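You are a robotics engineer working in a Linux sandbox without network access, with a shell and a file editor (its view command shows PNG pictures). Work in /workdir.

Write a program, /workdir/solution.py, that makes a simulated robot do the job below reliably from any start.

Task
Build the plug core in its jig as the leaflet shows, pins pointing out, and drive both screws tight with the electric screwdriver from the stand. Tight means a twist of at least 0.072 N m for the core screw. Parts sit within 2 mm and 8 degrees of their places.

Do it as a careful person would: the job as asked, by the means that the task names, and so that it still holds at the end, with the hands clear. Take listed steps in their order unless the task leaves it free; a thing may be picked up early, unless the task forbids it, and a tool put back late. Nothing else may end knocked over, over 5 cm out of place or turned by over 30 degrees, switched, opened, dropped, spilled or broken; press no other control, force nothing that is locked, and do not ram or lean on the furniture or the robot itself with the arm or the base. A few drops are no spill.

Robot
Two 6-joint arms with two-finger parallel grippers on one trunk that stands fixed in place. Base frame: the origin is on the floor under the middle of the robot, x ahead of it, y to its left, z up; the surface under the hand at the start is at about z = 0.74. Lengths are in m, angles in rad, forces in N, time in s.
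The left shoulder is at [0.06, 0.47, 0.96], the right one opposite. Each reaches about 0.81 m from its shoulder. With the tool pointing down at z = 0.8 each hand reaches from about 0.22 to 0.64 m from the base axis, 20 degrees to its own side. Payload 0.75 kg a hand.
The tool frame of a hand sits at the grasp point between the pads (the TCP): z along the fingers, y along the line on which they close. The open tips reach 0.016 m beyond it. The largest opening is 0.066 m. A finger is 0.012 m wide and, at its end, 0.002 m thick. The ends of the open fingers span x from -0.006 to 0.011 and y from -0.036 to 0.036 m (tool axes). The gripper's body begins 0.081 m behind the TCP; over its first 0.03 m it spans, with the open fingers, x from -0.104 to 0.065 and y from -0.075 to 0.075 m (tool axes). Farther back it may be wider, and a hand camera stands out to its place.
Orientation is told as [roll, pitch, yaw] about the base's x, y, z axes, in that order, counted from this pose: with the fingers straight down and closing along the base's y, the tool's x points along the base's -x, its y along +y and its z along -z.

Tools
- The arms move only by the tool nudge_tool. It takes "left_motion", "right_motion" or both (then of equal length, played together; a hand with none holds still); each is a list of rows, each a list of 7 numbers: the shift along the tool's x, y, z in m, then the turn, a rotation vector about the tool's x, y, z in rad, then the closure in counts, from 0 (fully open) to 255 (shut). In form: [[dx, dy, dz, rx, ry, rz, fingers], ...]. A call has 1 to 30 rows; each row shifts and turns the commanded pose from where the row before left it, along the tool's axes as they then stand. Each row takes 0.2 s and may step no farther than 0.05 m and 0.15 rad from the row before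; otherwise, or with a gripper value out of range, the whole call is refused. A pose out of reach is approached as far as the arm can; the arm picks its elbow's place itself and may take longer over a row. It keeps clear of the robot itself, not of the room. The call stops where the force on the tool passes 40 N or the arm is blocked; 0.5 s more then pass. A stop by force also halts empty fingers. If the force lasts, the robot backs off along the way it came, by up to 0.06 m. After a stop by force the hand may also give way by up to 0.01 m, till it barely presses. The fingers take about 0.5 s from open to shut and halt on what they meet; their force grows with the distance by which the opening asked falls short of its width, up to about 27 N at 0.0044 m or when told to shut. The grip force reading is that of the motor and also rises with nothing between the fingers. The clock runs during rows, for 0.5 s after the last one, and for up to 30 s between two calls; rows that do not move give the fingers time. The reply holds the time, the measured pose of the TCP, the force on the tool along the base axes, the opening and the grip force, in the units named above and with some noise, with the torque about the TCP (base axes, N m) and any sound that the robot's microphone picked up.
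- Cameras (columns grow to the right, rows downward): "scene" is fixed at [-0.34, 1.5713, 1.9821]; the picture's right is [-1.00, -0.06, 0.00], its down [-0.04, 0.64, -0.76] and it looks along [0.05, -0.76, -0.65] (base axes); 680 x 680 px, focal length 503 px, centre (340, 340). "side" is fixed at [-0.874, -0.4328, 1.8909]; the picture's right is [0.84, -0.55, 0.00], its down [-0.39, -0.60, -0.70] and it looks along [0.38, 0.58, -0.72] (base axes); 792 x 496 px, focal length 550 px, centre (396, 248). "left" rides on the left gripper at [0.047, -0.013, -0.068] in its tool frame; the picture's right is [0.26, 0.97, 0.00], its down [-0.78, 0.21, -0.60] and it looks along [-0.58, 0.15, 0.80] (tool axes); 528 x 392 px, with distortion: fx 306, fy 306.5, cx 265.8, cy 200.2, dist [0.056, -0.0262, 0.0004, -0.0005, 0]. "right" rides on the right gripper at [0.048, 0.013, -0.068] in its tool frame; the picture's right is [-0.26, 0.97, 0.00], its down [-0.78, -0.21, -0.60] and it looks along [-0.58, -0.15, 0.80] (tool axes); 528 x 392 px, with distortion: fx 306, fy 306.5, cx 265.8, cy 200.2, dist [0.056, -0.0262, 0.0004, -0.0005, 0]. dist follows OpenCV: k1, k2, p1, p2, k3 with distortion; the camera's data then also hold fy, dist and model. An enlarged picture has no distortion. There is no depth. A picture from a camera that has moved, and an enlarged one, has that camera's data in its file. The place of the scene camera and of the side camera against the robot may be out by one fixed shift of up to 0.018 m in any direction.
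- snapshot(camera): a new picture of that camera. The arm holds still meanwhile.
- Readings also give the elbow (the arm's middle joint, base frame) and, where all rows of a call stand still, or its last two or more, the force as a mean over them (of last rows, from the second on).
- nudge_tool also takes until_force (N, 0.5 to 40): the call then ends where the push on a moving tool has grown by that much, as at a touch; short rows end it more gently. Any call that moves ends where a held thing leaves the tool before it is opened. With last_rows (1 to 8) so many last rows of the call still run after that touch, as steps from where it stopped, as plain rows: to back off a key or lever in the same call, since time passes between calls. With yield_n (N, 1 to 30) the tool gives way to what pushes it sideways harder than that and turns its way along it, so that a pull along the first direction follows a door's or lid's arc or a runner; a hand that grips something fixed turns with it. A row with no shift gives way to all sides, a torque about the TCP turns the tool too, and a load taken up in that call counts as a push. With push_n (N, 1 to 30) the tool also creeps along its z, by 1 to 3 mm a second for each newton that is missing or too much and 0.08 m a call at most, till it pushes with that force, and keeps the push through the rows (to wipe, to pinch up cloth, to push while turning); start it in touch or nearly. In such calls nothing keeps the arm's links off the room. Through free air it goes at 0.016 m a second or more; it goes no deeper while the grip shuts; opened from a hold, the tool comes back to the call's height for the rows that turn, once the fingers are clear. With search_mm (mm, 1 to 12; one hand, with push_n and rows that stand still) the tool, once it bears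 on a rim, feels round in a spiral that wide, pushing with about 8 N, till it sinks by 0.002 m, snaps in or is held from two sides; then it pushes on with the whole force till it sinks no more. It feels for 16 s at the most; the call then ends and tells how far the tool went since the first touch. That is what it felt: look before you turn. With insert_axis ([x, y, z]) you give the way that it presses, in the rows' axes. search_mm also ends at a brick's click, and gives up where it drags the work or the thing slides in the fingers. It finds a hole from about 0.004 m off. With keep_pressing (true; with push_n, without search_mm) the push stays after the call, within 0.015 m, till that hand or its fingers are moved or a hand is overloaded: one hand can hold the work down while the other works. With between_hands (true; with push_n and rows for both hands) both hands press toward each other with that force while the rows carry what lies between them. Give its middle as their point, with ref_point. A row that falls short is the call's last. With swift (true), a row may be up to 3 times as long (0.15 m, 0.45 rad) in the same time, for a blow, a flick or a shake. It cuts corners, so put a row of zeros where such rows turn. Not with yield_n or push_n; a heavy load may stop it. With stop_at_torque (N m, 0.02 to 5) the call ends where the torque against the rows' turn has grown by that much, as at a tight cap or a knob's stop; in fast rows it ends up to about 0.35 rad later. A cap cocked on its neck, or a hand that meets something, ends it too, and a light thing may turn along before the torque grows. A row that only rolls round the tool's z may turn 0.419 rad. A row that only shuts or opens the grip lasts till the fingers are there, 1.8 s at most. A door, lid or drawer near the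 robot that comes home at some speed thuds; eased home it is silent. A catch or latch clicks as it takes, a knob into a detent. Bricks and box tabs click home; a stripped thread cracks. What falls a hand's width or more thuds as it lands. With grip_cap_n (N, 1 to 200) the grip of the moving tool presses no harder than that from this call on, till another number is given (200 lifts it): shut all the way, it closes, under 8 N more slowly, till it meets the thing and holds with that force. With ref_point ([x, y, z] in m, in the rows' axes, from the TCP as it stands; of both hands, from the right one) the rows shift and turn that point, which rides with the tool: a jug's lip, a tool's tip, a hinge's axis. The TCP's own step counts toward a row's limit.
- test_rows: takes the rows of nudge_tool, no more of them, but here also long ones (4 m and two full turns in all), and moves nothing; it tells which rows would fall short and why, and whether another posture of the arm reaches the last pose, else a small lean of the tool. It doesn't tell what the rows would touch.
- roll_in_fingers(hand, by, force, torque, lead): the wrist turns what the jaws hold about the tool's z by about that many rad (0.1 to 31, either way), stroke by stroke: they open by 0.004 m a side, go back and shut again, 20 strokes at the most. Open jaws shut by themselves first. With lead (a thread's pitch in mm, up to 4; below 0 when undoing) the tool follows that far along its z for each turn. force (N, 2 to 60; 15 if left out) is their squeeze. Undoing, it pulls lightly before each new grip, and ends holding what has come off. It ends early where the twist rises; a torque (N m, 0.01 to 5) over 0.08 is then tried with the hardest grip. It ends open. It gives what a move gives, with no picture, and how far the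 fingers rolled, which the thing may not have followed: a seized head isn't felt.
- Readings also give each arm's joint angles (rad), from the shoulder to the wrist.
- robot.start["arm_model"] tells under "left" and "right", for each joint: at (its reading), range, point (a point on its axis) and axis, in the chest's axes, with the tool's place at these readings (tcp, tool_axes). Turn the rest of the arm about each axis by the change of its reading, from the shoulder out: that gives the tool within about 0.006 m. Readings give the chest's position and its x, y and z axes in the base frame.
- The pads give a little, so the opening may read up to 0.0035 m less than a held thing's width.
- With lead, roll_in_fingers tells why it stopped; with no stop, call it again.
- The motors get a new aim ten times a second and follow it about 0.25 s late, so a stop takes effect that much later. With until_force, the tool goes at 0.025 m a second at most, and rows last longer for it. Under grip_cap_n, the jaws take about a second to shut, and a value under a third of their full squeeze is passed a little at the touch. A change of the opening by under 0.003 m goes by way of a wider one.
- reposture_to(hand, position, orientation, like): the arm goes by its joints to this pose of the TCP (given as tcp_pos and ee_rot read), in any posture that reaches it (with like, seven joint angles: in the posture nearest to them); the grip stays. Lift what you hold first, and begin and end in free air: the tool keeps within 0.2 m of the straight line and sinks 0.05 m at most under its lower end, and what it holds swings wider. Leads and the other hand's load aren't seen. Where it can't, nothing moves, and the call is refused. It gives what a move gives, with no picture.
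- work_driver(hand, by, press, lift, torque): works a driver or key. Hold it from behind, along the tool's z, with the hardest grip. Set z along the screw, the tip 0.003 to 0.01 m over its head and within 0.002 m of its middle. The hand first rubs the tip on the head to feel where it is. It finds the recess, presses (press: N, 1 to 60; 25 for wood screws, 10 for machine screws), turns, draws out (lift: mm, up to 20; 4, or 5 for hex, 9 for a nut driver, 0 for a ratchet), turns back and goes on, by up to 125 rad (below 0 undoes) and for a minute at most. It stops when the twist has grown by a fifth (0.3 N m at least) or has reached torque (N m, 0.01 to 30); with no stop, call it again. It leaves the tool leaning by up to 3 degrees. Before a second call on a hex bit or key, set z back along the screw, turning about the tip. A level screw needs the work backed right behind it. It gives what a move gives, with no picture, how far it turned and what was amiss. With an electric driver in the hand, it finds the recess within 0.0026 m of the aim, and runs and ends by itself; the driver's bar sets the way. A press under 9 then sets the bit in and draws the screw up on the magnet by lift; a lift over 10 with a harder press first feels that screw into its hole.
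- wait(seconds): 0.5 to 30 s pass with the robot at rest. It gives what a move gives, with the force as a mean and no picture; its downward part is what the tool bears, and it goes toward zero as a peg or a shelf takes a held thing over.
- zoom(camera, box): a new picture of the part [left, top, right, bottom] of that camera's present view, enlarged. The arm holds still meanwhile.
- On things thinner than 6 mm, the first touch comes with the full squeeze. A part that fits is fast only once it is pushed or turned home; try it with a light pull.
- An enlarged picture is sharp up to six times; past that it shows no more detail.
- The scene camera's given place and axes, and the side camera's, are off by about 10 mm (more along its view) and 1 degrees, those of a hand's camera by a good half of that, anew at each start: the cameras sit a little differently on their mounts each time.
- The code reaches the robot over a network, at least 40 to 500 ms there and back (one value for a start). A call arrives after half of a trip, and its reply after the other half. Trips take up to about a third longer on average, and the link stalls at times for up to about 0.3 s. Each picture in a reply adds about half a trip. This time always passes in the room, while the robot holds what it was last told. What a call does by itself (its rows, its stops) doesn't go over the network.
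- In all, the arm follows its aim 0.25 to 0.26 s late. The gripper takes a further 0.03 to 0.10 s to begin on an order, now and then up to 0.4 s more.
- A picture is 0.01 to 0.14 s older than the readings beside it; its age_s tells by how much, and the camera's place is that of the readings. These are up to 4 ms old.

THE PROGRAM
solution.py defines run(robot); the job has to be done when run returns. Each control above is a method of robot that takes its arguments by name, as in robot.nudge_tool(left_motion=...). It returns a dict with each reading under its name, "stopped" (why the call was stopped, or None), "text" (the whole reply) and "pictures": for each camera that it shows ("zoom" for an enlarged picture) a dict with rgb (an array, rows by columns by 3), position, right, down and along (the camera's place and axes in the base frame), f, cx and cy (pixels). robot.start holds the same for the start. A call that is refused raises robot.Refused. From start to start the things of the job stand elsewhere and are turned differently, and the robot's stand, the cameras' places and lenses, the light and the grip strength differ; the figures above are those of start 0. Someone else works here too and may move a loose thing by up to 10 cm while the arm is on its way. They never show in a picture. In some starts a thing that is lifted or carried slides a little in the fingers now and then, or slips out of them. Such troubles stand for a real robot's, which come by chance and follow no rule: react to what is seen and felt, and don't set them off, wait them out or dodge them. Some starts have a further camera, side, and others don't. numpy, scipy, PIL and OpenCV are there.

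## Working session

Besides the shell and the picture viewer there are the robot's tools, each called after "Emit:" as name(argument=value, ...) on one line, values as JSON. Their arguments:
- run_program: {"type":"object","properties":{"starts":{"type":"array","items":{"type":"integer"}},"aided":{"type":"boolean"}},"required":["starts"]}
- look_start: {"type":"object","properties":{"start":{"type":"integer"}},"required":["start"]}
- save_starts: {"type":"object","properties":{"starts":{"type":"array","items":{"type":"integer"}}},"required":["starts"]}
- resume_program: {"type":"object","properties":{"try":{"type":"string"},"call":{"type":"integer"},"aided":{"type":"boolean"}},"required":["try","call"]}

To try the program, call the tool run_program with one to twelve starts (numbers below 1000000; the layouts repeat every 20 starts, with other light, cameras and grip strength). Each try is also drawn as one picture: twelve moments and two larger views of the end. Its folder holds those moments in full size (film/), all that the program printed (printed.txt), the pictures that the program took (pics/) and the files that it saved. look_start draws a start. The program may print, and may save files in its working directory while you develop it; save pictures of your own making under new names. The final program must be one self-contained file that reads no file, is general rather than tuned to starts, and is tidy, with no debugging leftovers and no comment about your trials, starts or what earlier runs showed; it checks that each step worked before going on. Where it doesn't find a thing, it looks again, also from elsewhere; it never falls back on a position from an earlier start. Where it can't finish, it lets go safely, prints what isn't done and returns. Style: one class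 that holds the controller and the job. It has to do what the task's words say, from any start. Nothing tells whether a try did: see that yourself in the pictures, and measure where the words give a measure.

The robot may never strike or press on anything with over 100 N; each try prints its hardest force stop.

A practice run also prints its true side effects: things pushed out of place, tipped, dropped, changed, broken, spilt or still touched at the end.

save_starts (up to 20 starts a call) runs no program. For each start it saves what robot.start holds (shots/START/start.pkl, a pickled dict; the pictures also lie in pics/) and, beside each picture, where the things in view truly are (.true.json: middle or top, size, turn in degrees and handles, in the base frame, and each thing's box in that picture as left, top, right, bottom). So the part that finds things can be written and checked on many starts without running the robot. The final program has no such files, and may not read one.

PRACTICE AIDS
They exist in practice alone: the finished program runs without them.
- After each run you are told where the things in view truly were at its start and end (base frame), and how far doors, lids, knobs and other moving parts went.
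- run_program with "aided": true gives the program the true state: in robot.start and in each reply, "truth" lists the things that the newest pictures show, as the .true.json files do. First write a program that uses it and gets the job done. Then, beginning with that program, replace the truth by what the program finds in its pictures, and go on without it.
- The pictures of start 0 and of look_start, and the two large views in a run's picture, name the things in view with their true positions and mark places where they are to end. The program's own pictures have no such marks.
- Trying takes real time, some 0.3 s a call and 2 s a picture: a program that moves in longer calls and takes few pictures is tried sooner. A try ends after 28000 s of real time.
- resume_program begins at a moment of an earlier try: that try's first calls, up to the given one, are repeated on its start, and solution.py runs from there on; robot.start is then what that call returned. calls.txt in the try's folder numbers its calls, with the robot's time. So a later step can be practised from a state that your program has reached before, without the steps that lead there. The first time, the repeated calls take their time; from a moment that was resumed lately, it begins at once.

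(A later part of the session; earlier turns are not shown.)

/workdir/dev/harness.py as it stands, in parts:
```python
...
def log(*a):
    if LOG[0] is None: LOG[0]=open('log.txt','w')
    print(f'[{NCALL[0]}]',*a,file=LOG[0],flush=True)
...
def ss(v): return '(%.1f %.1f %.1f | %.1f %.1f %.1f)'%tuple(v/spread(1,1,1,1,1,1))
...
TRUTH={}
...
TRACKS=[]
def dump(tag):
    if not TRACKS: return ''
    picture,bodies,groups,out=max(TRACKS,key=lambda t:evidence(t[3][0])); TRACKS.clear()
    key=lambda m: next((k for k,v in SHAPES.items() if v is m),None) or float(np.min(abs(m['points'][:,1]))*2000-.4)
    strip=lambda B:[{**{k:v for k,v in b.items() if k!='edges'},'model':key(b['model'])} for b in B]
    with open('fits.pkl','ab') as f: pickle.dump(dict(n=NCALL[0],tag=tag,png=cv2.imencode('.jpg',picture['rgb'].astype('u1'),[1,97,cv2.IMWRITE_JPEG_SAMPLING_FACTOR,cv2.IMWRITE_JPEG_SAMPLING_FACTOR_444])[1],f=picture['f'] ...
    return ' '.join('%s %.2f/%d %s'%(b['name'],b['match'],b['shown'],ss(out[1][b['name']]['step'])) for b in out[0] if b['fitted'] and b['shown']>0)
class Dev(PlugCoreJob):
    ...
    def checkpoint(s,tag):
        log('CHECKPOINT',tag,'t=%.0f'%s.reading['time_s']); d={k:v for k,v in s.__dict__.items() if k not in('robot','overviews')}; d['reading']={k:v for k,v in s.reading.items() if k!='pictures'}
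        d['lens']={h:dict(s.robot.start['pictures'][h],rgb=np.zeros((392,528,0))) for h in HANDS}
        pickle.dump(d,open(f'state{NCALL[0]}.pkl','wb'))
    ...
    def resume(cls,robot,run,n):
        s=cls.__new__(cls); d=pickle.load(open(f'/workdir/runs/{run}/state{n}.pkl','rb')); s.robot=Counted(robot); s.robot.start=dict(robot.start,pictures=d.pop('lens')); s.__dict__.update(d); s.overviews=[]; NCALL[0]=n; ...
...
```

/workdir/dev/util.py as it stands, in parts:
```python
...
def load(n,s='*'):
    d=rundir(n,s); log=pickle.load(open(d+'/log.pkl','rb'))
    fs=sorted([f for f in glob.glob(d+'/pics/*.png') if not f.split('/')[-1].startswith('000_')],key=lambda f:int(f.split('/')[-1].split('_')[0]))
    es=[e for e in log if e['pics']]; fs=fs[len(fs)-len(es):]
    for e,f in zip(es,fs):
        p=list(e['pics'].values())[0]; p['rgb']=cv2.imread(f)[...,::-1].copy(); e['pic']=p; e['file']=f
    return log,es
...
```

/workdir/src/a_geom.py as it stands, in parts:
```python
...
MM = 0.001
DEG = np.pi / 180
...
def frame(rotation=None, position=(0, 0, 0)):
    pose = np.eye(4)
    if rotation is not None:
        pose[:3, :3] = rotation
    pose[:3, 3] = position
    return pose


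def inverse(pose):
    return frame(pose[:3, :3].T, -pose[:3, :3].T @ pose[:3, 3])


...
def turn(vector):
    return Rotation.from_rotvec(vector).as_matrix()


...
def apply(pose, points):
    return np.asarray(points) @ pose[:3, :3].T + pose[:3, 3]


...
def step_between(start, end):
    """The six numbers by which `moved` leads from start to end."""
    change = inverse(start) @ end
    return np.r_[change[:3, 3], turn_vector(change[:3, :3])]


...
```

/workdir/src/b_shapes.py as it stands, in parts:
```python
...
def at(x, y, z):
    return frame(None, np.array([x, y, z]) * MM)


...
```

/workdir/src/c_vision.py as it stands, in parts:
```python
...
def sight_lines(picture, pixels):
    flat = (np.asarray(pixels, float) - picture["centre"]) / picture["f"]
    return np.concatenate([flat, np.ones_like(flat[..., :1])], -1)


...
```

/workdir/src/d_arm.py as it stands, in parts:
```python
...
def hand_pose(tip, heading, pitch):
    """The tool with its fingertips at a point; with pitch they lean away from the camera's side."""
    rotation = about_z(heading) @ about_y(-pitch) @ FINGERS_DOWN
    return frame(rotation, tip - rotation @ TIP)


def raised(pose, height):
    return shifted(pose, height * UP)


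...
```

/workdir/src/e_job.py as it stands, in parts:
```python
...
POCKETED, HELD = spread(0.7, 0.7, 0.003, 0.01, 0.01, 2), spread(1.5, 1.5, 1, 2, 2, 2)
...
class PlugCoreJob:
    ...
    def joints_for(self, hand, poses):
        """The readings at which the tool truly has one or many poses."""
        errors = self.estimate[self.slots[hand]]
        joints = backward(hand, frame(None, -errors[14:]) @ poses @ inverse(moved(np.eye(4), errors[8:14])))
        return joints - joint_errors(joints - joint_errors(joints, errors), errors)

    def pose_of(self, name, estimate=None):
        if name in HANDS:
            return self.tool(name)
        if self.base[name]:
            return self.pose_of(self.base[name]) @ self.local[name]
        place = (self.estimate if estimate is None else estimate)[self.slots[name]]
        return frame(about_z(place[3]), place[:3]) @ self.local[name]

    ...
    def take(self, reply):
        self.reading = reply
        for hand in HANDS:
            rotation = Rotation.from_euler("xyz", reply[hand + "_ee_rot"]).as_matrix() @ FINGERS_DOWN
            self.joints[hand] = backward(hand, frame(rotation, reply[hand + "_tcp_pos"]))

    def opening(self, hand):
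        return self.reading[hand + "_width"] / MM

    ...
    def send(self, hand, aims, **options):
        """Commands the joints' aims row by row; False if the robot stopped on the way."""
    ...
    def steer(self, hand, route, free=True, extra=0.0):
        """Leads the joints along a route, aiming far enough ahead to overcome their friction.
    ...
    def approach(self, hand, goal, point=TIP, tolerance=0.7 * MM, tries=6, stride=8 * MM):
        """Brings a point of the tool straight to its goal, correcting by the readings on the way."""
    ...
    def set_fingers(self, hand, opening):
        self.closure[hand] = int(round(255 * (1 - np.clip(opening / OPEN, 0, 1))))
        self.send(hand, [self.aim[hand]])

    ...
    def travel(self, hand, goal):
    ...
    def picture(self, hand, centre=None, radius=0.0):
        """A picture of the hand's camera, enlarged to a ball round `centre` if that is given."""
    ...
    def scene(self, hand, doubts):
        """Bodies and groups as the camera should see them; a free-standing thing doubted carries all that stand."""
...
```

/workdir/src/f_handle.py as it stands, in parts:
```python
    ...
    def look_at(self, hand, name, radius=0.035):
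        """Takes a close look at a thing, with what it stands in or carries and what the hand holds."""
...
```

```bash
cd /workdir && cat > dev/t5.py <<'E'
def run(robot):
    j=Dev.resume(robot,'018_start3',456); hand='right'
    def shot(tag):
        p=j.picture(hand,apply(j.pose_of('driver'),(0,0,.003)),.012)
        B,G=j.scene(hand,{'driver':HELD}); TRACKS.clear(); TRACKS.append((p,B,G,(B,G))); dump(tag)
        log(tag,ss(step_between(j.pose_of('first screw')@at(0,0,21),j.pose_of('driver'))),j.reading[hand+'_contact_force'],j.reading.get(hand+'_mean force'),[(q['name'],q['centre'],q.get('tilt'),q.get('yaw')) for q in TRUTH.get('all',[]) if 'screw' in q['name']])
    g=lambda h,dx=0: frame(j.R,apply(j.pose_of('first screw'),(0,dx,.021+h)))@inverse(j.local['driver'])
    P=j.local['driver'][:3,3]
    shot('hover')
    j.approach(hand,g(.01,-.08),P,tolerance=2*MM,stride=.02); shot('green')
    j.approach(hand,g(.006),P,tolerance=.7*MM,stride=.02); shot('back')
    for h in (3,1,-1,-3,-5,-8,-11):
        j.steer(hand,[j.joints_for(hand,g(h*MM))]*3,False); shot(f'h{h}')
    log(j.reading['text'])
E
./mk t5
```

```text
(no output)
```

Emit:
resume_program(try="018_start3", call=456, aided=true)

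```text
start 3: the program ran to its end; ended at 656 s after 27 calls; force stops 0; side effects: hc tools power is still touched; picture: runs/019_start3/film.png
truly, at the start (base frame, m): core shell middle [0.394, 0.273, 0.75], turned -95.0 degrees; core cover middle [0.379, 0.154, 0.752], turned -170.0 degrees; thermal cutout middle [0.465, 0.01, 0.748], turned 13.0 degrees; prong carrier middle [0.304, -0.173, 0.752], turned -83.0 degrees; electric cross screwdriver middle [0.439, -0.18, 0.899], turned -90.0 degrees; shell tray middle [0.39, 0.227, 0.747], turned -95.0 degrees; core leaflet middle [0.635, -0.005, 0.873], turned -89.0 degrees; core parts holder middle [0.328, -0.183, 0.745], turned -83.0 degrees
truly, at the end (base frame, m): core shell middle [0.37, 0.035, 0.758], turned -90.0 degrees; core cover middle [0.37, 0.036, 0.768], turned -90.0 degrees; prong carrier middle [0.37, 0.004, 0.764], turned -91.0 degrees; core screw middle [0.387, 0.04, 0.774], turned -12.0 degrees; core screw middle [0.354, 0.04, 0.774], turned 10.0 degrees; electric cross screwdriver middle [0.39, 0.041, 0.931], turned -74.0 degrees; way bar (green end pushed in: it drives in; red: o middle [0.385, 0.041, 0.881], slid to 0.005 (shut -0.005, open 0.005); electric cross screwdriver shaft middle [0.39, 0.044, 0.827], turned to -0.2 degrees (shut 0.0, open 360.0); core leaflet middle [0.635, -0.005, 0.873], turned -89.0 degrees; shell tray middle [0.39, 0.227, 0.747], turned -95.0 degrees; core parts holder middle [0.328, -0.186, 0.745], turned -84.0 degrees; rocker switch middle [0.275, 0.565, 0.765], turned -90.0 degrees; cord inlet middle [0.275, 0.508, 0.755], turned -90.0 degrees; safety shutter middle [0.34, 0.507, 0.75], turned -90.0 degrees; safety shutter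 middle [0.34, 0.565, 0.75], turned -90.0 degrees; surge module middle [0.275, 0.623, 0.754], turned -90.0 degrees
truly, parts that move: electric cross screwdriver shaft turns from 0 (shut) to 360 (open) degrees: -0.3 at the start, -0.3 to -0.2 on the way, -0.2 at the end; way bar (green end pushed in: it drives in; red: o slides from -5 (shut) to 5 (open) mm: 5 at the start, 5 to 5 on the way, 5 at the end
```

```bash
cd /workdir && cut -c1-330 runs/019_start3/log.txt; python dev/ov.py 19 $(grep -E '\] (hover|green|back|h)' runs/019_start3/log.txt | sed 's/\[\([0-9]*\)\].*/\1/' | sed '3d')
```

```text
[457] hover (1.3 -0.6 5.3 | -0.2 -0.4 -60.6) [-0.8, -0.8, -2.9] None [('core screw', [0.386, 0.04, 0.774], 0, -11.0), ('core screw', [0.353, 0.04, 0.774], 0, 11.0), ('electric cross screwdriver', [0.388, 0.04, 0.944], 1, -74.0), ('electric cross screwdriver shaft', [0.388, 0.041, 0.84], None, None)]
[461]   approach 4 True (-1.0 -0.3 -1.5 | -0.4 -0.1 0.2)
[462] green (1.6 -80.7 10.9 | 0.2 0.3 -60.7) [2.4, 0.5, -4.0] None [('core screw', [0.386, 0.04, 0.774], 0, -11.0), ('core screw', [0.353, 0.04, 0.774], 0, 11.0), ('electric cross screwdriver', [0.371, -0.041, 0.949], 2, -74.0), ('electric cross screwdriver shaft', [0.37, -0.038, 0.845], None, None)]
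[468]   approach 6 True (-0.1 -0.2 0.2 | -0.0 -0.0 -0.0)
[469] back (0.9 -0.5 5.4 | 0.0 0.0 -60.5) [-1.2, -1.6, -1.8] None [('core screw', [0.386, 0.04, 0.774], 0, -11.0), ('core screw', [0.353, 0.04, 0.774], 0, 11.0), ('electric cross screwdriver', [0.388, 0.039, 0.944], 1, -74.0), ('electric cross screwdriver shaft', [0.387, 0.041, 0.84], None, None)]
[471] h3 (1.3 -0.2 0.3 | -0.0 -0.0 -60.5) [-2.4, -2.2, -2.4] [-2.18, -1.79, -2.73] [('core screw', [0.386, 0.04, 0.774], 0, -11.0), ('core screw', [0.353, 0.04, 0.774], 0, 11.0), ('electric cross screwdriver', [0.388, 0.039, 0.939], 1, -74.0), ('electric cross screwdriver shaft', [0.387, 0.041, 0.835], None, None)]
[473] h1 (1.5 0.1 0.6 | 0.0 -0.1 -60.5) [-0.7, -0.8, -3.4] [-0.62, -0.51, -3.77] [('core screw', [0.386, 0.04, 0.774], 0, -11.0), ('core screw', [0.353, 0.04, 0.774], 0, 11.0), ('electric cross screwdriver', [0.388, 0.039, 0.939], 1, -74.0), ('electric cross screwdriver shaft', [0.388, 0.041, 0.835], None, None)]
[475] h-1 (2.1 1.9 1.7 | 0.6 -0.0 -60.5) [0.4, 0.2, -3.2] [0.05, -0.29, -2.97] [('core screw', [0.386, 0.04, 0.774], 0, -11.0), ('core screw', [0.353, 0.04, 0.774], 0, 11.0), ('electric cross screwdriver', [0.389, 0.04, 0.94], 2, -74.0), ('electric cross screwdriver shaft', [0.389, 0.043, 0.836], None, None)]
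[477] h-3 (2.9 1.8 -1.2 | 0.5 -0.2 -60.6) [-0.2, -0.3, -1.8] [0.37, -0.32, -2.43] [('core screw', [0.386, 0.04, 0.774], 0, -11.0), ('core screw', [0.353, 0.04, 0.774], 0, 11.0), ('electric cross screwdriver', [0.389, 0.04, 0.937], 1, -74.0), ('electric cross screwdriver shaft', [0.389, 0.042, 0.833], None, None)]
[479] h-5 (2.6 2.3 -1.1 | 0.6 0.0 -60.7) [-1.9, -2.4, 1.3] [-0.7, -2.13, 1.12] [('core screw', [0.386, 0.04, 0.774], 0, -11.0), ('core screw', [0.353, 0.04, 0.774], 0, 11.0), ('electric cross screwdriver', [0.389, 0.04, 0.937], 2, -74.0), ('electric cross screwdriver shaft', [0.389, 0.043, 0.833], None, None)]
[481] h-8 (3.5 3.1 -5.6 | 0.8 -0.2 -60.7) [-0.2, -0.5, -1.0] [0.37, 0.26, -1.06] [('core screw', [0.387, 0.04, 0.774], 0, -12.0), ('core screw', [0.354, 0.04, 0.774], 0, 10.0), ('electric cross screwdriver', [0.389, 0.041, 0.933], 2, -74.0), ('electric cross screwdriver shaft', [0.39, 0.043, 0.829], None, None)]
[483] h-11 (3.7 3.4 -7.1 | 0.9 -0.1 -60.7) [-0.2, -0.4, -0.2] [-0.04, -0.63, 0.04] [('core screw', [0.387, 0.04, 0.774], 0, -12.0), ('core screw', [0.354, 0.04, 0.774], 0, 10.0), ('electric cross screwdriver', [0.39, 0.041, 0.931], 2, -74.0), ('electric cross screwdriver shaft', [0.39, 0.044, 0.827], None, None)]
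[483] time_s: 656.1
left_tcp_pos: [0.2935, 0.5362, 1.0541]
left_ee_rot: [0.065, 0.024, -0.074]
left_contact_force: [0.6, -0.4, 0.6]
left_mean force: [0.3, 0.0, 0.15]
left_ft_torque: [0.0, 0.0, 0.01]
left_width: 0.0664
left_finger_force: 0.0
left_joint angles: [-0.22, -0.38, 0.0, 1.976, -0.068, 1.552, -0.291]
left_elbow: [0.0056, 0.4562, 1.262]
right_tcp_pos: [0.3926, 0.0266, 0.9149]
right_ee_rot: [0.033, 1.241, -1.281]
right_contact_force: [-0.2, -0.4, -0.2]
right_mean force: [-0.04, -0.63, 0.04]
right_ft_torque: [-0.08, -0.04, 0.0]
right_width: 0.0415
right_finger_force: 21.5
right_joint angles: [0.691, 0.723, 0.0, 1.435, 1.515, 1.033, 1.061]
right_elbow: [0.2476, -0.3157, 1.1471]
right joints allow a turn about the tool's z of: [1.92, -4.014]
chest position: [0.0, 0.0002, 0.9599]
chest axes: [[1.0, 0.0, 0.0], [0.0, 1.0, 0.0], [0.0, 0.0, 1.0]]
```

View /workdir/v/m.png

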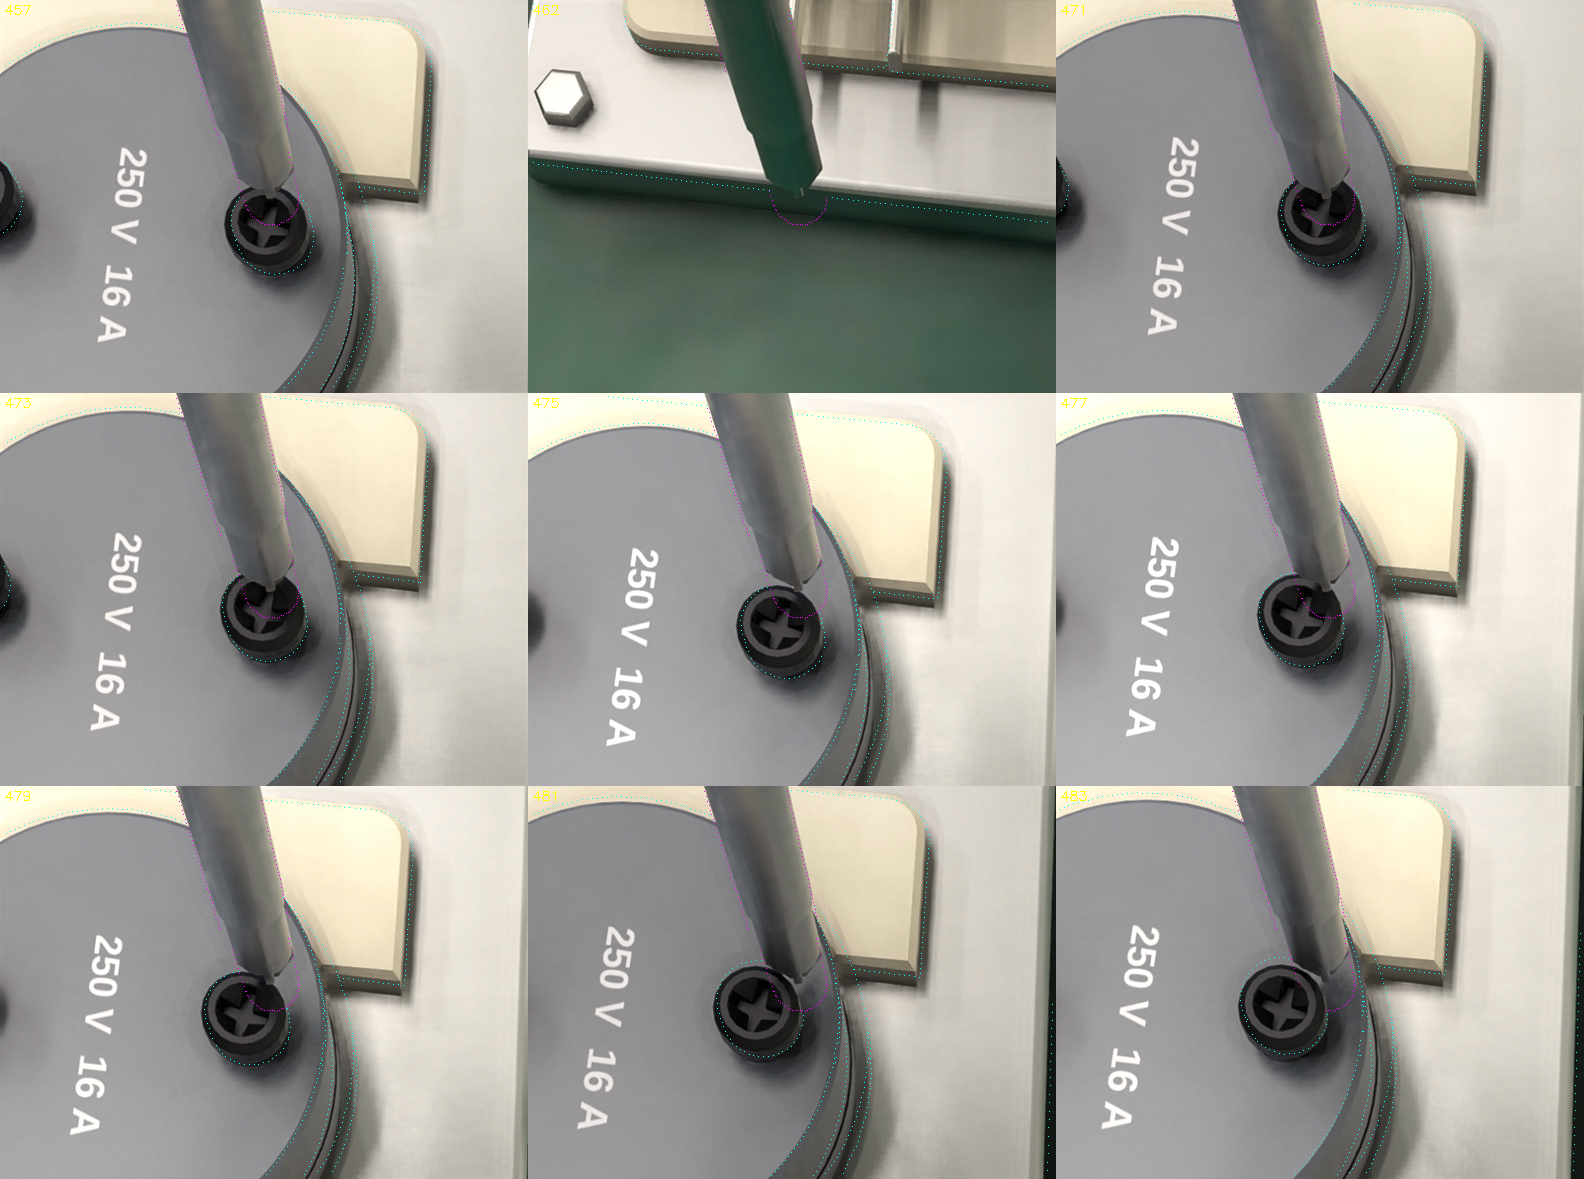

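```bash
cd /workdir && cat > dev/t5.py <<'E'
def run(robot):
    j=Dev.resume(robot,'018_start3',456); hand='right'
    def shot(tag):
        p=j.picture(hand,apply(j.pose_of('driver'),(0,0,.003)),.012)
        B,G=j.scene(hand,{'driver':HELD}); TRACKS.clear(); TRACKS.append((p,B,G,(B,G))); dump(tag)
        log('S',tag,ss(step_between(j.pose_of('first screw')@at(0,0,21),j.pose_of('driver'))),j.reading.get(hand+'_mean force'),[(q['centre'],q.get('tilt'),q.get('yaw')) for q in TRUTH.get('all',[]) if 'screw' in q['name']])
        return p
    p=shot('hover'); log([q for q in TRUTH['all'] if 'screw' in q['name']])
    cam=inverse(j.mount[hand])@j.local['driver']; tip=sight_lines(p,(270,196))*cam[2,3]
    d=apply(inverse(cam),tip); log('tip shift',d*1000)
    j.local['driver']=j.local['driver']@at(0,0,135)@frame(turn(np.cross((0,0,-1),d/.135)))@at(0,0,-135)
    g=lambda h,dx=0: frame(j.R,apply(j.pose_of('first screw'),(0,dx,.021+h)))@inverse(j.local['driver'])
    P=j.local['driver'][:3,3]
    j.approach(hand,g(.002),P,tolerance=.7*MM,stride=.003); shot('low')
    for F in (1,3,6,10,15,20):
        j.load[hand]=2.5-F
        j.steer(hand,[j.joints_for(hand,g(-3*MM))]*6,False); shot(f'F{F}')
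    log(j.reading['text'][-300:])
E
./mk t5
```

```text
(no output)
```

Emit:
resume_program(try="018_start3", call=456, aided=true)

```text
start 3: the program ran to its end; ended at 655 s after 21 calls; force stops 0; side effects: hc tools power is still touched; picture: runs/020_start3/film.png
truly, at the start (base frame, m): core shell middle [0.394, 0.273, 0.75], turned -95.0 degrees; core cover middle [0.379, 0.154, 0.752], turned -170.0 degrees; thermal cutout middle [0.465, 0.01, 0.748], turned 13.0 degrees; prong carrier middle [0.304, -0.173, 0.752], turned -83.0 degrees; electric cross screwdriver middle [0.439, -0.18, 0.899], turned -90.0 degrees; shell tray middle [0.39, 0.227, 0.747], turned -95.0 degrees; core leaflet middle [0.635, -0.005, 0.873], turned -89.0 degrees; core parts holder middle [0.328, -0.183, 0.745], turned -83.0 degrees
truly, at the end (base frame, m): core shell middle [0.37, 0.035, 0.758], turned -90.0 degrees; core cover middle [0.37, 0.036, 0.768], turned -89.0 degrees; prong carrier middle [0.37, 0.004, 0.764], turned -90.0 degrees; core screw middle [0.387, 0.04, 0.77], turned 179.0 degrees; core screw middle [0.354, 0.04, 0.774], turned 11.0 degrees; electric cross screwdriver middle [0.387, 0.039, 0.931], turned -74.0 degrees; way bar (green end pushed in: it drives in; red: o middle [0.382, 0.038, 0.881], slid to 0.005 (shut -0.005, open 0.005); electric cross screwdriver shaft middle [0.386, 0.039, 0.828], turned to -1617.4 degrees (shut 0.0, open 360.0); core leaflet middle [0.635, -0.005, 0.873], turned -89.0 degrees; shell tray middle [0.39, 0.227, 0.747], turned -95.0 degrees; core parts holder middle [0.328, -0.186, 0.745], turned -84.0 degrees; rocker switch middle [0.275, 0.565, 0.765], turned -90.0 degrees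; cord inlet middle [0.275, 0.508, 0.755], turned -90.0 degrees; safety shutter middle [0.34, 0.507, 0.75], turned -90.0 degrees; safety shutter middle [0.34, 0.565, 0.75], turned -90.0 degrees; surge module middle [0.275, 0.623, 0.754], turned -90.0 degrees
truly, parts that move: way bar (green end pushed in: it drives in; red: o slides from -5 (shut) to 5 (open) mm: 5 at the start, 5 to 5 on the way, 5 at the end; electric cross screwdriver shaft turns from 0 (shut) to 360 (open) degrees: -0.3 at the start, -1617.4 to 0 on the way, -1617.4 at the end
```

```bash
cd /workdir && cut -c1-930 runs/020_start3/log.txt; python dev/ov.py 20 $(grep -E '\] S ' runs/020_start3/log.txt | sed 's/\[\([0-9]*\)\].*/\1/' | sed '1d;3d')
```

```text
[457] S hover (1.3 -0.6 5.3 | -0.2 -0.4 -60.6) None [([0.386, 0.04, 0.774], 0, -11.0), ([0.353, 0.04, 0.774], 0, 11.0), ([0.388, 0.04, 0.944], 1, -74.0), ([0.388, 0.041, 0.84], None, None)]
[457] [{'name': 'core screw', 'centre': [0.386, 0.04, 0.774], 'size': [0.009, 0.009, 0.021], 'yaw': -11.0, 'tilt': 0, 'foot_top_z': [0.763, 0.784]}, {'name': 'core screw', 'centre': [0.353, 0.04, 0.774], 'size': [0.009, 0.009, 0.021], 'yaw': 11.0, 'tilt': 0, 'foot_top_z': [0.763, 0.784]}, {'name': 'electric cross screwdriver', 'centre': [0.388, 0.04, 0.944], 'size': [0.042, 0.042, 0.134], 'yaw': -74.0, 'tilt': 1, 'foot_top_z': [0.876, 1.011]}, {'name': 'electric cross screwdriver shaft', 'centre': [0.388, 0.041, 0.84], 'moves': 'turns', 'axis': [0.01, -0.01, 1.0], 'pivot': [0.387, 0.042, 0.791], 'now': -0.3, 'shut_open': [0.0, 360.0]}]
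[457] tip shift [-1.71 -0.17  1.27]
[464]   approach 7 False (-0.5 0.0 0.9 | 0.2 -0.1 -0.1)
[465] S low (1.6 -0.6 0.8 | -0.2 -0.1 -60.6) None [([0.386, 0.04, 0.774], 0, -11.0), ([0.353, 0.04, 0.774], 0, 11.0), ([0.388, 0.039, 0.939], 0, -74.0), ([0.388, 0.04, 0.835], None, None)]
[467] S F1 (0.8 -0.6 -2.0 | 0.2 -0.0 -60.5) [-0.18, -0.41, -1.42] [([0.386, 0.04, 0.774], 0, -11.0), ([0.353, 0.04, 0.774], 0, 11.0), ([0.387, 0.039, 0.936], 1, -74.0), ([0.387, 0.04, 0.832], None, None)]
[469] S F3 (0.4 -0.5 -3.2 | 0.1 -0.0 -60.5) [-1.6, -1.19, -0.27] [([0.387, 0.04, 0.774], 0, -12.0), ([0.354, 0.04, 0.774], 0, 11.0), ([0.387, 0.039, 0.935], 1, -73.0), ([0.387, 0.04, 0.831], None, None)]
[471] S F6 (0.5 -0.4 -3.3 | 0.1 0.0 -60.6) [-1.08, -2.59, 2.95] [([0.387, 0.04, 0.774], 0, -12.0), ([0.354, 0.04, 0.774], 0, 11.0), ([0.387, 0.039, 0.935], 1, -74.0), ([0.387, 0.04, 0.831], None, None)]
[473] S F10 (0.4 -0.3 -4.3 | 0.0 0.1 -60.7) [-1.4, -2.08, 6.67] [([0.387, 0.04, 0.773], 0, -57.0), ([0.354, 0.04, 0.774], 0, 11.0), ([0.387, 0.039, 0.934], 0, -74.0), ([0.387, 0.04, 0.83], None, None)]
[475] S F15 (0.3 -1.0 -5.5 | -0.0 -0.3 -60.5) [0.68, 1.72, 5.47] [([0.387, 0.04, 0.772], 0, 91.0), ([0.354, 0.04, 0.774], 0, 11.0), ([0.387, 0.039, 0.933], 0, -74.0), ([0.386, 0.04, 0.829], None, None)]
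[477] S F20 (0.7 -2.1 -7.0 | -0.2 -0.5 -60.6) [1.46, 2.45, 6.22] [([0.387, 0.04, 0.77], 0, -135.0), ([0.354, 0.04, 0.774], 0, 11.0), ([0.387, 0.039, 0.932], 0, -74.0), ([0.387, 0.039, 0.828], None, None)]
[477] t_finger_force: 22.7
right_joint angles: [0.693, 0.707, 0.0, 1.443, 1.482, 1.025, 1.094]
right_elbow: [0.2447, -0.3172, 1.1503]
right joints allow a turn about the tool's z of: [1.92, -4.014]
chest position: [0.0, 0.0002, 0.9599]
chest axes: [[1.0, 0.0, 0.0001], [0.0, 1.0, 0.0], [-0.0001, 0.0, 1.0]]
```

View /workdir/v/m.png

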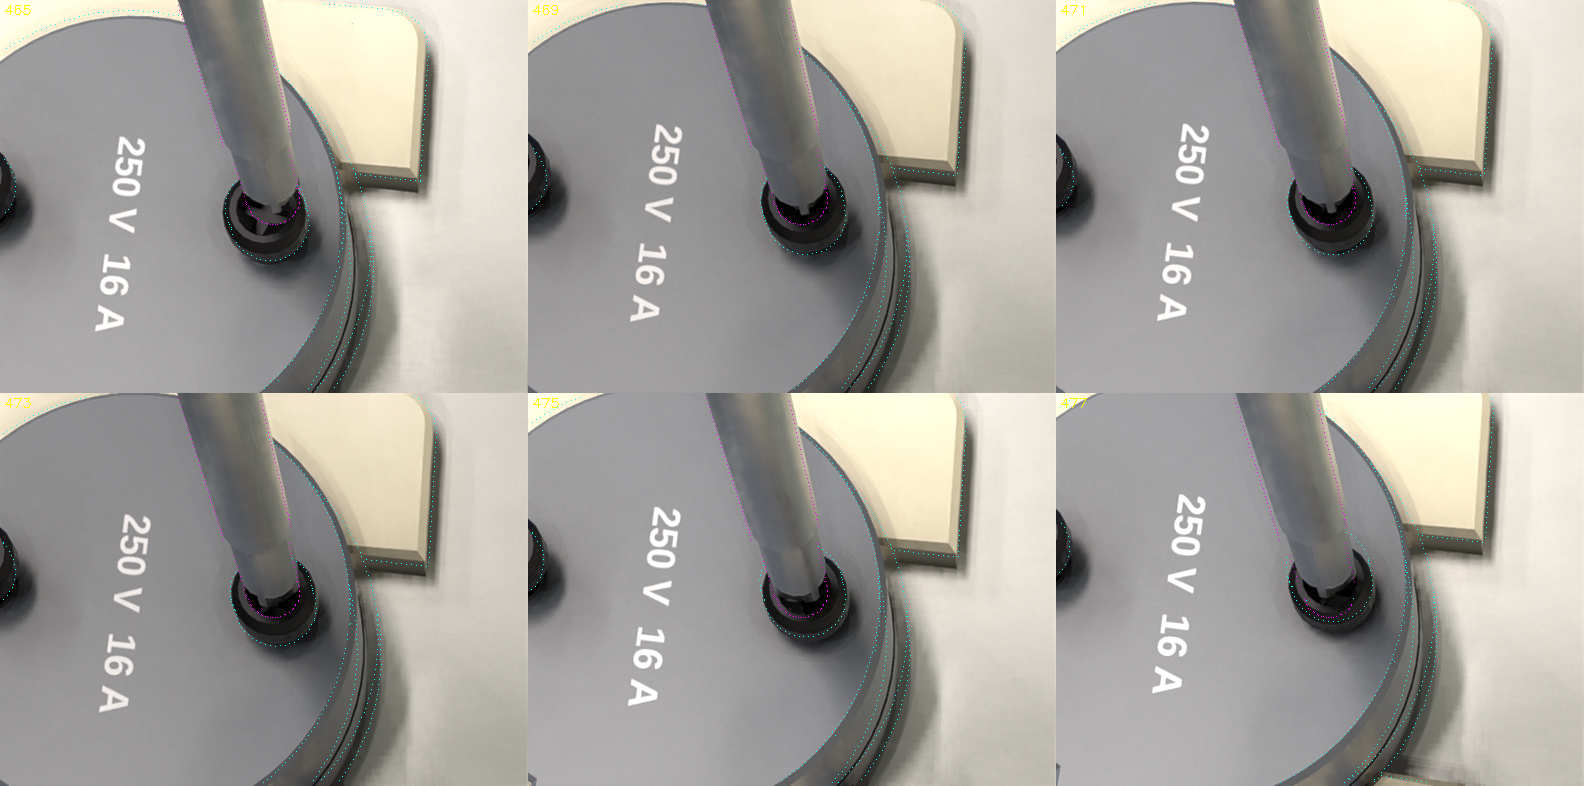

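```bash
cd /workdir && python - <<'E'
s=open('dev/t5.py').read()
i=s.index('    for F in')
s=s[:i]+'''    j.load[hand]=0; j.steer(hand,[j.joints_for(hand,g(-3*MM))]*4,False); shot('in')
    j.load[hand]=2.5-12; j.steer(hand,[j.joints_for(hand,g(-9*MM))]*3,False)
    for k in range(14):
        j.take(j.robot.wait(seconds=.5)); shot('w'); log('   ',j.reading['time_s'],j.reading['right_ft_torque'],TRUTH['electric cross screwdriver shaft']['now'],[l for l in j.reading['text'].split('\\n') if not l.startswith(('left','right','chest','time'))])
    log(j.reading['text'][-900:]); log(list(j.reading))
    j.load[hand]=2.5; j.approach(hand,g(.005),P,tolerance=2*MM); shot('out')
'''
open('dev/t5.py','w').write(s)
E
./mk t5
```

```text
(no output)
```

Emit:
resume_program(try="018_start3", call=456, aided=true)

```text
start 3: the program ran to its end; ended at 668 s after 43 calls; force stops 0; side effects: hc tools power is still touched; picture: runs/021_start3/film.png
truly, at the start (base frame, m): core shell middle [0.394, 0.273, 0.75], turned -95.0 degrees; core cover middle [0.379, 0.154, 0.752], turned -170.0 degrees; thermal cutout middle [0.465, 0.01, 0.748], turned 13.0 degrees; prong carrier middle [0.304, -0.173, 0.752], turned -83.0 degrees; electric cross screwdriver middle [0.439, -0.18, 0.899], turned -90.0 degrees; shell tray middle [0.39, 0.227, 0.747], turned -95.0 degrees; core leaflet middle [0.635, -0.005, 0.873], turned -89.0 degrees; core parts holder middle [0.328, -0.183, 0.745], turned -83.0 degrees
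truly, at the end (base frame, m): core shell middle [0.37, 0.035, 0.758], turned -91.0 degrees; core cover middle [0.37, 0.036, 0.768], turned -90.0 degrees; prong carrier middle [0.37, 0.004, 0.764], turned -91.0 degrees; core screw middle [0.387, 0.039, 0.769], turned 71.0 degrees; core screw middle [0.354, 0.04, 0.774], turned 10.0 degrees; electric cross screwdriver middle [0.388, 0.039, 0.944], turned -74.0 degrees; way bar (green end pushed in: it drives in; red: o middle [0.384, 0.037, 0.894], slid to 0.005 (shut -0.005, open 0.005); electric cross screwdriver shaft middle [0.389, 0.039, 0.84], turned to -6924.0 degrees (shut 0.0, open 360.0); core leaflet middle [0.635, -0.005, 0.873], turned -89.0 degrees; shell tray middle [0.39, 0.227, 0.747], turned -95.0 degrees; core parts holder middle [0.328, -0.186, 0.745], turned -84.0 degrees; rocker switch middle [0.275, 0.565, 0.765], turned -90.0 degrees; cord inlet middle [0.275, 0.508, 0.755], turned -90.0 degrees; safety shutter middle [0.34, 0.507, 0.75], turned -90.0 degrees; safety shutter middle [0.34, 0.565, 0.75], turned -90.0 degrees; surge module middle [0.275, 0.623, 0.754], turned -90.0 degrees
truly, parts that move: way bar (green end pushed in: it drives in; red: o slides from -5 (shut) to 5 (open) mm: 5 at the start, 5 to 5 on the way, 5 at the end; electric cross screwdriver shaft turns from 0 (shut) to 360 (open) degrees: -0.3 at the start, -6924 to -0.3 on the way, -6924 at the end
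```

```bash
cd /workdir && sed 1,3d runs/021_start3/log.txt | cut -c1-130
```

```text
[464]   approach 7 True (-0.1 0.3 0.7 | 0.2 -0.0 -0.0)
[465] S low (1.2 -0.8 0.9 | -0.1 -0.1 -60.4) None [([0.386, 0.04, 0.774], 0, -11.0), ([0.353, 0.04, 0.774], 0, 11.0), ([0.388, 0.0
[467] S in (0.4 -0.4 -3.2 | -0.1 0.2 -60.6) [0.82, -0.87, -0.78] [([0.387, 0.04, 0.774], 0, -12.0), ([0.354, 0.04, 0.774], 0, 11.0
[470] S w (-0.0 1.5 -6.0 | 0.1 0.7 -61.1) [-0.42, -0.93, 10.87] [([0.387, 0.04, 0.771], 0, -100.0), ([0.354, 0.04, 0.774], 0, 11.0
[470]     646.4 [0.23, 0.03, 0.06] -1170.8 []
[472] S w (-0.4 1.2 -8.0 | 0.0 0.8 -61.0) [0.17, -0.13, 9.52] [([0.387, 0.04, 0.769], 0, 129.0), ([0.354, 0.04, 0.774], 0, 11.0), 
[472]     647.9 [-0.04, -0.03, 0.0] -2024.8 []
[474] S w (-0.6 0.7 -8.7 | -0.0 0.9 -61.0) [0.18, -0.8, 10.94] [([0.387, 0.039, 0.769], 0, 72.0), ([0.354, 0.04, 0.774], 0, 10.0),
[474]     649.3 [0.12, 0.08, 0.0] -2473.6 []
[476] S w (-0.6 0.7 -8.8 | -0.0 1.0 -61.0) [0.4, -0.49, 10.69] [([0.387, 0.039, 0.769], 0, 72.0), ([0.354, 0.04, 0.774], 0, 10.0),
[476]     650.8 [-0.18, 0.1, 0.08] -2825.3 []
[478] S w (-0.6 1.0 -8.1 | 0.0 1.0 -61.1) [0.06, -0.84, 10.89] [([0.387, 0.039, 0.769], 0, 72.0), ([0.354, 0.04, 0.774], 0, 9.0), 
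[478]     652.2 [0.21, -0.22, -0.11] -3219.4 []
[480] S w (-0.7 1.0 -8.1 | -0.0 1.0 -61.1) [-0.03, -1.13, 10.66] [([0.387, 0.039, 0.769], 0, 72.0), ([0.354, 0.04, 0.774], 0, 10.0
[480]     653.7 [0.28, -0.06, 0.15] -3607.3 []
[482] S w (-0.7 0.6 -9.1 | -0.1 0.9 -61.0) [0.4, -0.88, 11.04] [([0.387, 0.04, 0.769], 0, 71.0), ([0.354, 0.04, 0.774], 0, 9.0), (
[482]     655.2 [-0.08, 0.08, 0.02] -3992.9 []
[484] S w (-0.7 0.9 -8.3 | -0.0 1.0 -61.1) [0.05, -0.63, 10.78] [([0.387, 0.039, 0.769], 0, 71.0), ([0.354, 0.04, 0.774], 0, 9.0),
[484]     656.6 [0.13, 0.13, 0.02] -4378.7 []
[486] S w (-0.6 0.8 -8.3 | -0.0 1.0 -61.1) [-0.11, -1.02, 10.97] [([0.387, 0.039, 0.769], 0, 71.0), ([0.354, 0.04, 0.774], 0, 9.0)
[486]     658.1 [0.15, 0.0, 0.07] -4774.3 []
[488] S w (-0.7 0.9 -8.3 | -0.0 1.0 -61.1) [0.11, -0.83, 10.66] [([0.387, 0.039, 0.769], 0, 71.0), ([0.354, 0.04, 0.774], 0, 9.0),
[488]     659.5 [0.13, -0.02, 0.17] -5143.4 []
[490] S w (-0.7 0.6 -9.1 | -0.1 0.9 -61.0) [-0.09, -1.11, 11.19] [([0.387, 0.039, 0.769], 0, 71.0), ([0.354, 0.04, 0.774], 0, 9.0)
[490]     661.0 [0.08, 0.09, 0.01] -5535.7 []
[492] S w (-0.7 0.8 -8.5 | -0.0 1.0 -61.1) [0.15, -0.52, 10.77] [([0.387, 0.039, 0.769], 0, 71.0), ([0.354, 0.04, 0.774], 0, 9.0),
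[492]     662.4 [0.1, -0.14, -0.03] -5918.5 []
[494] S w (-0.5 0.7 -8.6 | -0.0 1.0 -61.1) [0.23, -0.73, 10.72] [([0.387, 0.039, 0.769], 0, 70.0), ([0.354, 0.04, 0.774], 0, 9.0),
[494]     663.9 [0.07, 0.03, 0.09] -6284.6 []
[496] S w (-0.7 0.6 -9.3 | -0.1 0.9 -61.0) [0.07, -0.85, 10.95] [([0.387, 0.039, 0.769], 0, 71.0), ([0.354, 0.04, 0.774], 0, 10.0)
[496]     665.3 [0.1, 0.11, 0.0] -6705.2 []
[496] time_s: 665.3
left_tcp_pos: [0.2935, 0.5362, 1.0541]
left_ee_rot: [0.065, 0.024, -0.074]
left_contact_force: [-0.7, 0.0, 0.8]
left_mean force: [0.04, 0.0, 0.24]
left_ft_torque: [0.04, -0.01, -0.01]
left_width: 0.0664
left_finger_force: 0.0
left_joint angles: [-0.22, -0.38, 0.0, 1.976, -0.068, 1.552, -0.291]
left_elbow: [0.0056, 0.4562, 1.262]
right_tcp_pos: [0.3911, 0.0251, 0.9134]
right_ee_rot: [-0.035, 1.236, -1.353]
right_contact_force: [-0.1, 0.3, 11.4]
right_mean force: [0.07, -0.85, 10.95]
right_ft_torque: [0.1, 0.11, 0.0]
right_width: 0.0415
right_finger_force: 21.7
right_joint angles: [0.689, 0.719, 0.0, 1.445, 1.513, 1.033, 1.08]
right_elbow: [0.2487, -0.3157, 1.1453]
chest position: [-0.0002, 0.0001, 0.9599]
chest axes: [[1.0, 0.0, 0.0002], [0.0, 1.0, 0.0001], [-0.0002, -0.0001, 1.0]]
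[496] ['stopped', 'text', 'time_s', 'left_tcp_pos', 'left_ee_rot', 'left_contact_force', 'left_mean force', 'left_ft_torque', 'lef
[498]   approach 2 True (-1.1 -0.9 -0.9 | -0.4 0.2 0.3)
[499] S out (1.8 0.1 5.2 | 0.4 0.0 -60.7) None [([0.387, 0.039, 0.769], 0, 71.0), ([0.354, 0.04, 0.774], 0, 10.0), ([0.388, 0.039,
```

```bash
cd /workdir && sed -i 's/2.5-12;/2.5-22;/; s/range(14)/range(8)/; s/log(j.reading\[.text.\]\[-900:\]); log(list(j.reading))/pass/' dev/t5.py && ./mk t5
```

```text
(no output)
```

Emit:
resume_program(try="018_start3", call=456, aided=true)

```text
start 3: the program ran to its end; ended at 661 s after 32 calls; force stops 0; side effects: hc tools power is still touched; picture: runs/022_start3/film.png
truly, at the start (base frame, m): core shell middle [0.394, 0.273, 0.75], turned -95.0 degrees; core cover middle [0.379, 0.154, 0.752], turned -170.0 degrees; thermal cutout middle [0.465, 0.01, 0.748], turned 13.0 degrees; prong carrier middle [0.304, -0.173, 0.752], turned -83.0 degrees; electric cross screwdriver middle [0.439, -0.18, 0.899], turned -90.0 degrees; shell tray middle [0.39, 0.227, 0.747], turned -95.0 degrees; core leaflet middle [0.635, -0.005, 0.873], turned -89.0 degrees; core parts holder middle [0.328, -0.183, 0.745], turned -83.0 degrees
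truly, at the end (base frame, m): core shell middle [0.37, 0.035, 0.758], turned -90.0 degrees; core cover middle [0.37, 0.036, 0.768], turned -90.0 degrees; prong carrier middle [0.369, 0.005, 0.764], turned -90.0 degrees; core screw middle [0.386, 0.04, 0.769], turned 56.0 degrees; core screw middle [0.353, 0.04, 0.774], turned 10.0 degrees; way bar (green end pushed in: it drives in; red: o middle [0.384, 0.038, 0.901], slid to 0.005 (shut -0.005, open 0.005); electric cross screwdriver middle [0.389, 0.038, 0.952], turned -74.0 degrees; electric cross screwdriver shaft middle [0.389, 0.041, 0.848], turned to -7347.5 degrees (shut 0.0, open 360.0); core leaflet middle [0.635, -0.005, 0.873], turned -89.0 degrees; shell tray middle [0.39, 0.227, 0.747], turned -95.0 degrees; core parts holder middle [0.328, -0.186, 0.745], turned -84.0 degrees; rocker switch middle [0.275, 0.565, 0.765], turned -90.0 degrees; cord inlet middle [0.275, 0.508, 0.755], turned -90.0 degrees; safety shutter middle [0.34, 0.507, 0.75], turned -90.0 degrees; safety shutter middle [0.34, 0.565, 0.75], turned -90.0 degrees; surge module middle [0.275, 0.623, 0.754], turned -90.0 degrees
truly, parts that move: way bar (green end pushed in: it drives in; red: o slides from -5 (shut) to 5 (open) mm: 5 at the start, 5 to 5 on the way, 5 at the end; electric cross screwdriver shaft turns from 0 (shut) to 360 (open) degrees: -0.3 at the start, -7347.5 to -0.3 on the way, -7347.5 at the end
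```

```bash
cd /workdir && sed 1,3d runs/022_start3/log.txt | cut -c1-190
```

```text
[464]   approach 7 False (-0.5 0.0 0.9 | 0.2 -0.1 -0.1)
[465] S low (1.6 -0.6 0.8 | -0.2 -0.1 -60.6) None [([0.386, 0.04, 0.774], 0, -11.0), ([0.353, 0.04, 0.774], 0, 11.0), ([0.388, 0.039, 0.939], 0, -74.0), ([0.388, 0.04, 0.835], None, None)]
[467] S in (0.8 -0.4 -2.6 | 0.1 0.0 -60.5) [-0.21, -0.56, -0.64] [([0.387, 0.04, 0.774], 0, -12.0), ([0.354, 0.04, 0.774], 0, 11.0), ([0.387, 0.039, 0.936], 1, -73.0), ([0.387, 0.04, 0.832],
[470] S w (-0.6 2.0 -7.3 | 0.3 0.9 -60.9) [-1.06, -1.26, 19.19] [([0.387, 0.04, 0.77], 0, 137.0), ([0.354, 0.04, 0.774], 0, 11.0), ([0.388, 0.04, 0.931], 1, -74.0), ([0.387, 0.04, 0.827], No
[470]     646.8 [-0.23, 0.31, 0.11] -1658.1 []
[472] S w (-0.6 1.0 -9.7 | 0.1 0.9 -61.0) [-0.24, -0.28, 18.46] [([0.387, 0.04, 0.769], 0, 64.0), ([0.354, 0.04, 0.774], 0, 10.0), ([0.388, 0.039, 0.93], 1, -74.0), ([0.387, 0.04, 0.826], No
[472]     648.2 [0.52, 0.1, -0.1] -2670.3 []
[474] S w (-0.2 0.3 -10.8 | -0.0 0.8 -61.0) [-0.22, -0.49, 18.73] [([0.387, 0.039, 0.769], 0, 64.0), ([0.354, 0.04, 0.774], 0, 9.0), ([0.388, 0.039, 0.93], 0, -74.0), ([0.387, 0.039, 0.826],
[474]     649.7 [0.25, 0.09, 0.01] -3458.6 []
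[476] S w (-0.3 -0.2 -11.9 | -0.2 0.8 -61.0) [-0.36, -0.7, 18.49] [([0.387, 0.04, 0.769], 0, 64.0), ([0.354, 0.04, 0.774], 0, 10.0), ([0.388, 0.038, 0.93], 1, -74.0), ([0.387, 0.039, 0.826],
[476]     651.2 [0.22, 0.05, 0.05] -4191.8 []
[478] S w (0.2 -1.1 -13.3 | -0.3 0.6 -61.0) [0.01, -0.31, 17.68] [([0.387, 0.04, 0.769], 0, 64.0), ([0.354, 0.04, 0.774], 0, 9.0), ([0.388, 0.038, 0.93], 1, -74.0), ([0.387, 0.039, 0.826], N
[478]     652.6 [0.31, 0.12, 0.25] -4921.5 []
[480] S w (0.2 -1.2 -13.4 | -0.3 0.7 -61.1) [0.15, -0.6, 17.31] [([0.387, 0.039, 0.769], 0, 64.0), ([0.354, 0.04, 0.774], 0, 10.0), ([0.388, 0.038, 0.93], 1, -74.0), ([0.387, 0.039, 0.827], 
[480]     654.1 [0.27, 0.19, 0.03] -5673.4 []
[482] S w (0.2 -1.7 -14.3 | -0.4 0.6 -61.1) [-0.04, -0.99, 17.0] [([0.387, 0.04, 0.769], 0, 64.0), ([0.354, 0.04, 0.774], 0, 10.0), ([0.388, 0.037, 0.93], 1, -74.0), ([0.387, 0.039, 0.827], 
[482]     655.6 [0.3, 0.11, 0.0] -6311.8 []
[484] S w (0.1 -2.6 -15.6 | -0.6 0.5 -61.0) [-0.22, -0.68, 16.21] [([0.386, 0.04, 0.769], 0, 64.0), ([0.354, 0.04, 0.774], 0, 10.0), ([0.388, 0.037, 0.93], 1, -74.0), ([0.387, 0.039, 0.826],
[484]     657.0 [0.41, 0.02, 0.09] -6989.6 []
[487]   approach 3 True (-1.0 0.3 -0.4 | -0.2 0.1 0.3)
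[488] S out (2.2 -0.6 6.3 | 0.3 -0.0 -60.7) None [([0.386, 0.04, 0.769], 0, 56.0), ([0.353, 0.04, 0.774], 0, 10.0), ([0.389, 0.038, 0.952], 2, -74.0), ([0.389, 0.041, 0.848], None, None)]
```

```bash
cd /workdir && python - <<'E'
s=open('dev/t5.py').read()
i=s.index('    j.load[hand]=2.5-22')
s=s[:i]+'''    j.load[hand]=2.5-12; j.steer(hand,[j.joints_for(hand,g(-9*MM))]*28,False); shot('driven')
    j.load[hand]=2.5; j.steer(hand,[j.joints_for(hand,g(-9*MM))]*3,False); j.approach(hand,g(.02),P,tolerance=3*MM,tries=1); shot('out')
    j.travel(hand,raised(j.pose_of('stand'),.1)@inverse(j.local['driver']))
    name='first screw'; j.local[name][2,3]=-.0006; hand='left'
    grip=lambda h: hand_pose(apply(j.pose_of(name),(0,0,.018+h)),-20*DEG,0)@at(2.2,0,0)
    j.set_fingers(hand,20); j.travel(hand,grip(.035)); j.look_at(hand,name,.06); j.approach(hand,grip(.012)); j.look_at(hand,name); j.approach(hand,grip(0),stride=5*MM)
    j.checkpoint('at head')
    def rec(tag):
        M=j.reading['left_ft_torque'][2]; j.picture(hand)
        log(tag,'q6 %.1f defl %.1f M %.2f w %.1f'%(j.joints[hand][5]/DEG,(j.aim[hand][5]-j.joints[hand][5])*1000,M,j.opening(hand)),[q.get('yaw') for q in TRUTH.get('all',[]) if q['name'] in('core screw','core cover')])
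    for k in range(4): j.send(hand,[j.aim[hand]+np.r_[0,0,0,0,0,.02]]); rec('free')
    j.set_fingers(hand,0); rec('shut')
    for k in range(22): j.send(hand,[j.aim[hand]+np.r_[0,0,0,0,0,.01 if k<6 else .04]]); rec('turn')
'''
open('dev/t6.py','w').write(s)
E
./mk t6
```

```text
(no output)
```

Emit:
resume_program(try="018_start3", call=456, aided=true)

```text
start 3: the program ran to its end; ended at 718 s after 94 calls; force stops 0; side effects: hc tools power is still touched; picture: runs/023_start3/film.png
truly, at the start (base frame, m): core shell middle [0.394, 0.273, 0.75], turned -95.0 degrees; core cover middle [0.379, 0.154, 0.752], turned -170.0 degrees; thermal cutout middle [0.465, 0.01, 0.748], turned 13.0 degrees; prong carrier middle [0.304, -0.173, 0.752], turned -83.0 degrees; electric cross screwdriver middle [0.439, -0.18, 0.899], turned -90.0 degrees; shell tray middle [0.39, 0.227, 0.747], turned -95.0 degrees; core leaflet middle [0.635, -0.005, 0.873], turned -89.0 degrees; core parts holder middle [0.328, -0.183, 0.745], turned -83.0 degrees
truly, at the end (base frame, m): core shell middle [0.37, 0.035, 0.758], turned -90.0 degrees; core cover middle [0.37, 0.036, 0.768], turned -89.0 degrees; prong carrier middle [0.37, 0.005, 0.764], turned -90.0 degrees; core screw middle [0.386, 0.04, 0.769], turned 74.0 degrees; core screw middle [0.353, 0.04, 0.774], turned 11.0 degrees; electric cross screwdriver middle [0.442, -0.185, 0.995], turned -90.0 degrees; way bar (green end pushed in: it drives in; red: o middle [0.437, -0.186, 0.944], slid to 0.005 (shut -0.005, open 0.005); electric cross screwdriver shaft middle [0.442, -0.188, 0.891], turned to -2998.8 degrees (shut 0.0, open 360.0); shell tray middle [0.39, 0.227, 0.747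], turned -95.0 degrees; core parts holder middle [0.328, -0.186, 0.745], turned -84.0 degrees; core leaflet middle [0.635, -0.005, 0.873], turned -89.0 degrees
truly, parts that move: way bar (green end pushed in: it drives in; red: o slides from -5 (shut) to 5 (open) mm: 5 at the start, 5 to 5 on the way, 5 at the end; electric cross screwdriver shaft turns from 0 (shut) to 360 (open) degrees: -0.3 at the start, -2998.8 to -0.3 on the way, -2998.8 at the end
```

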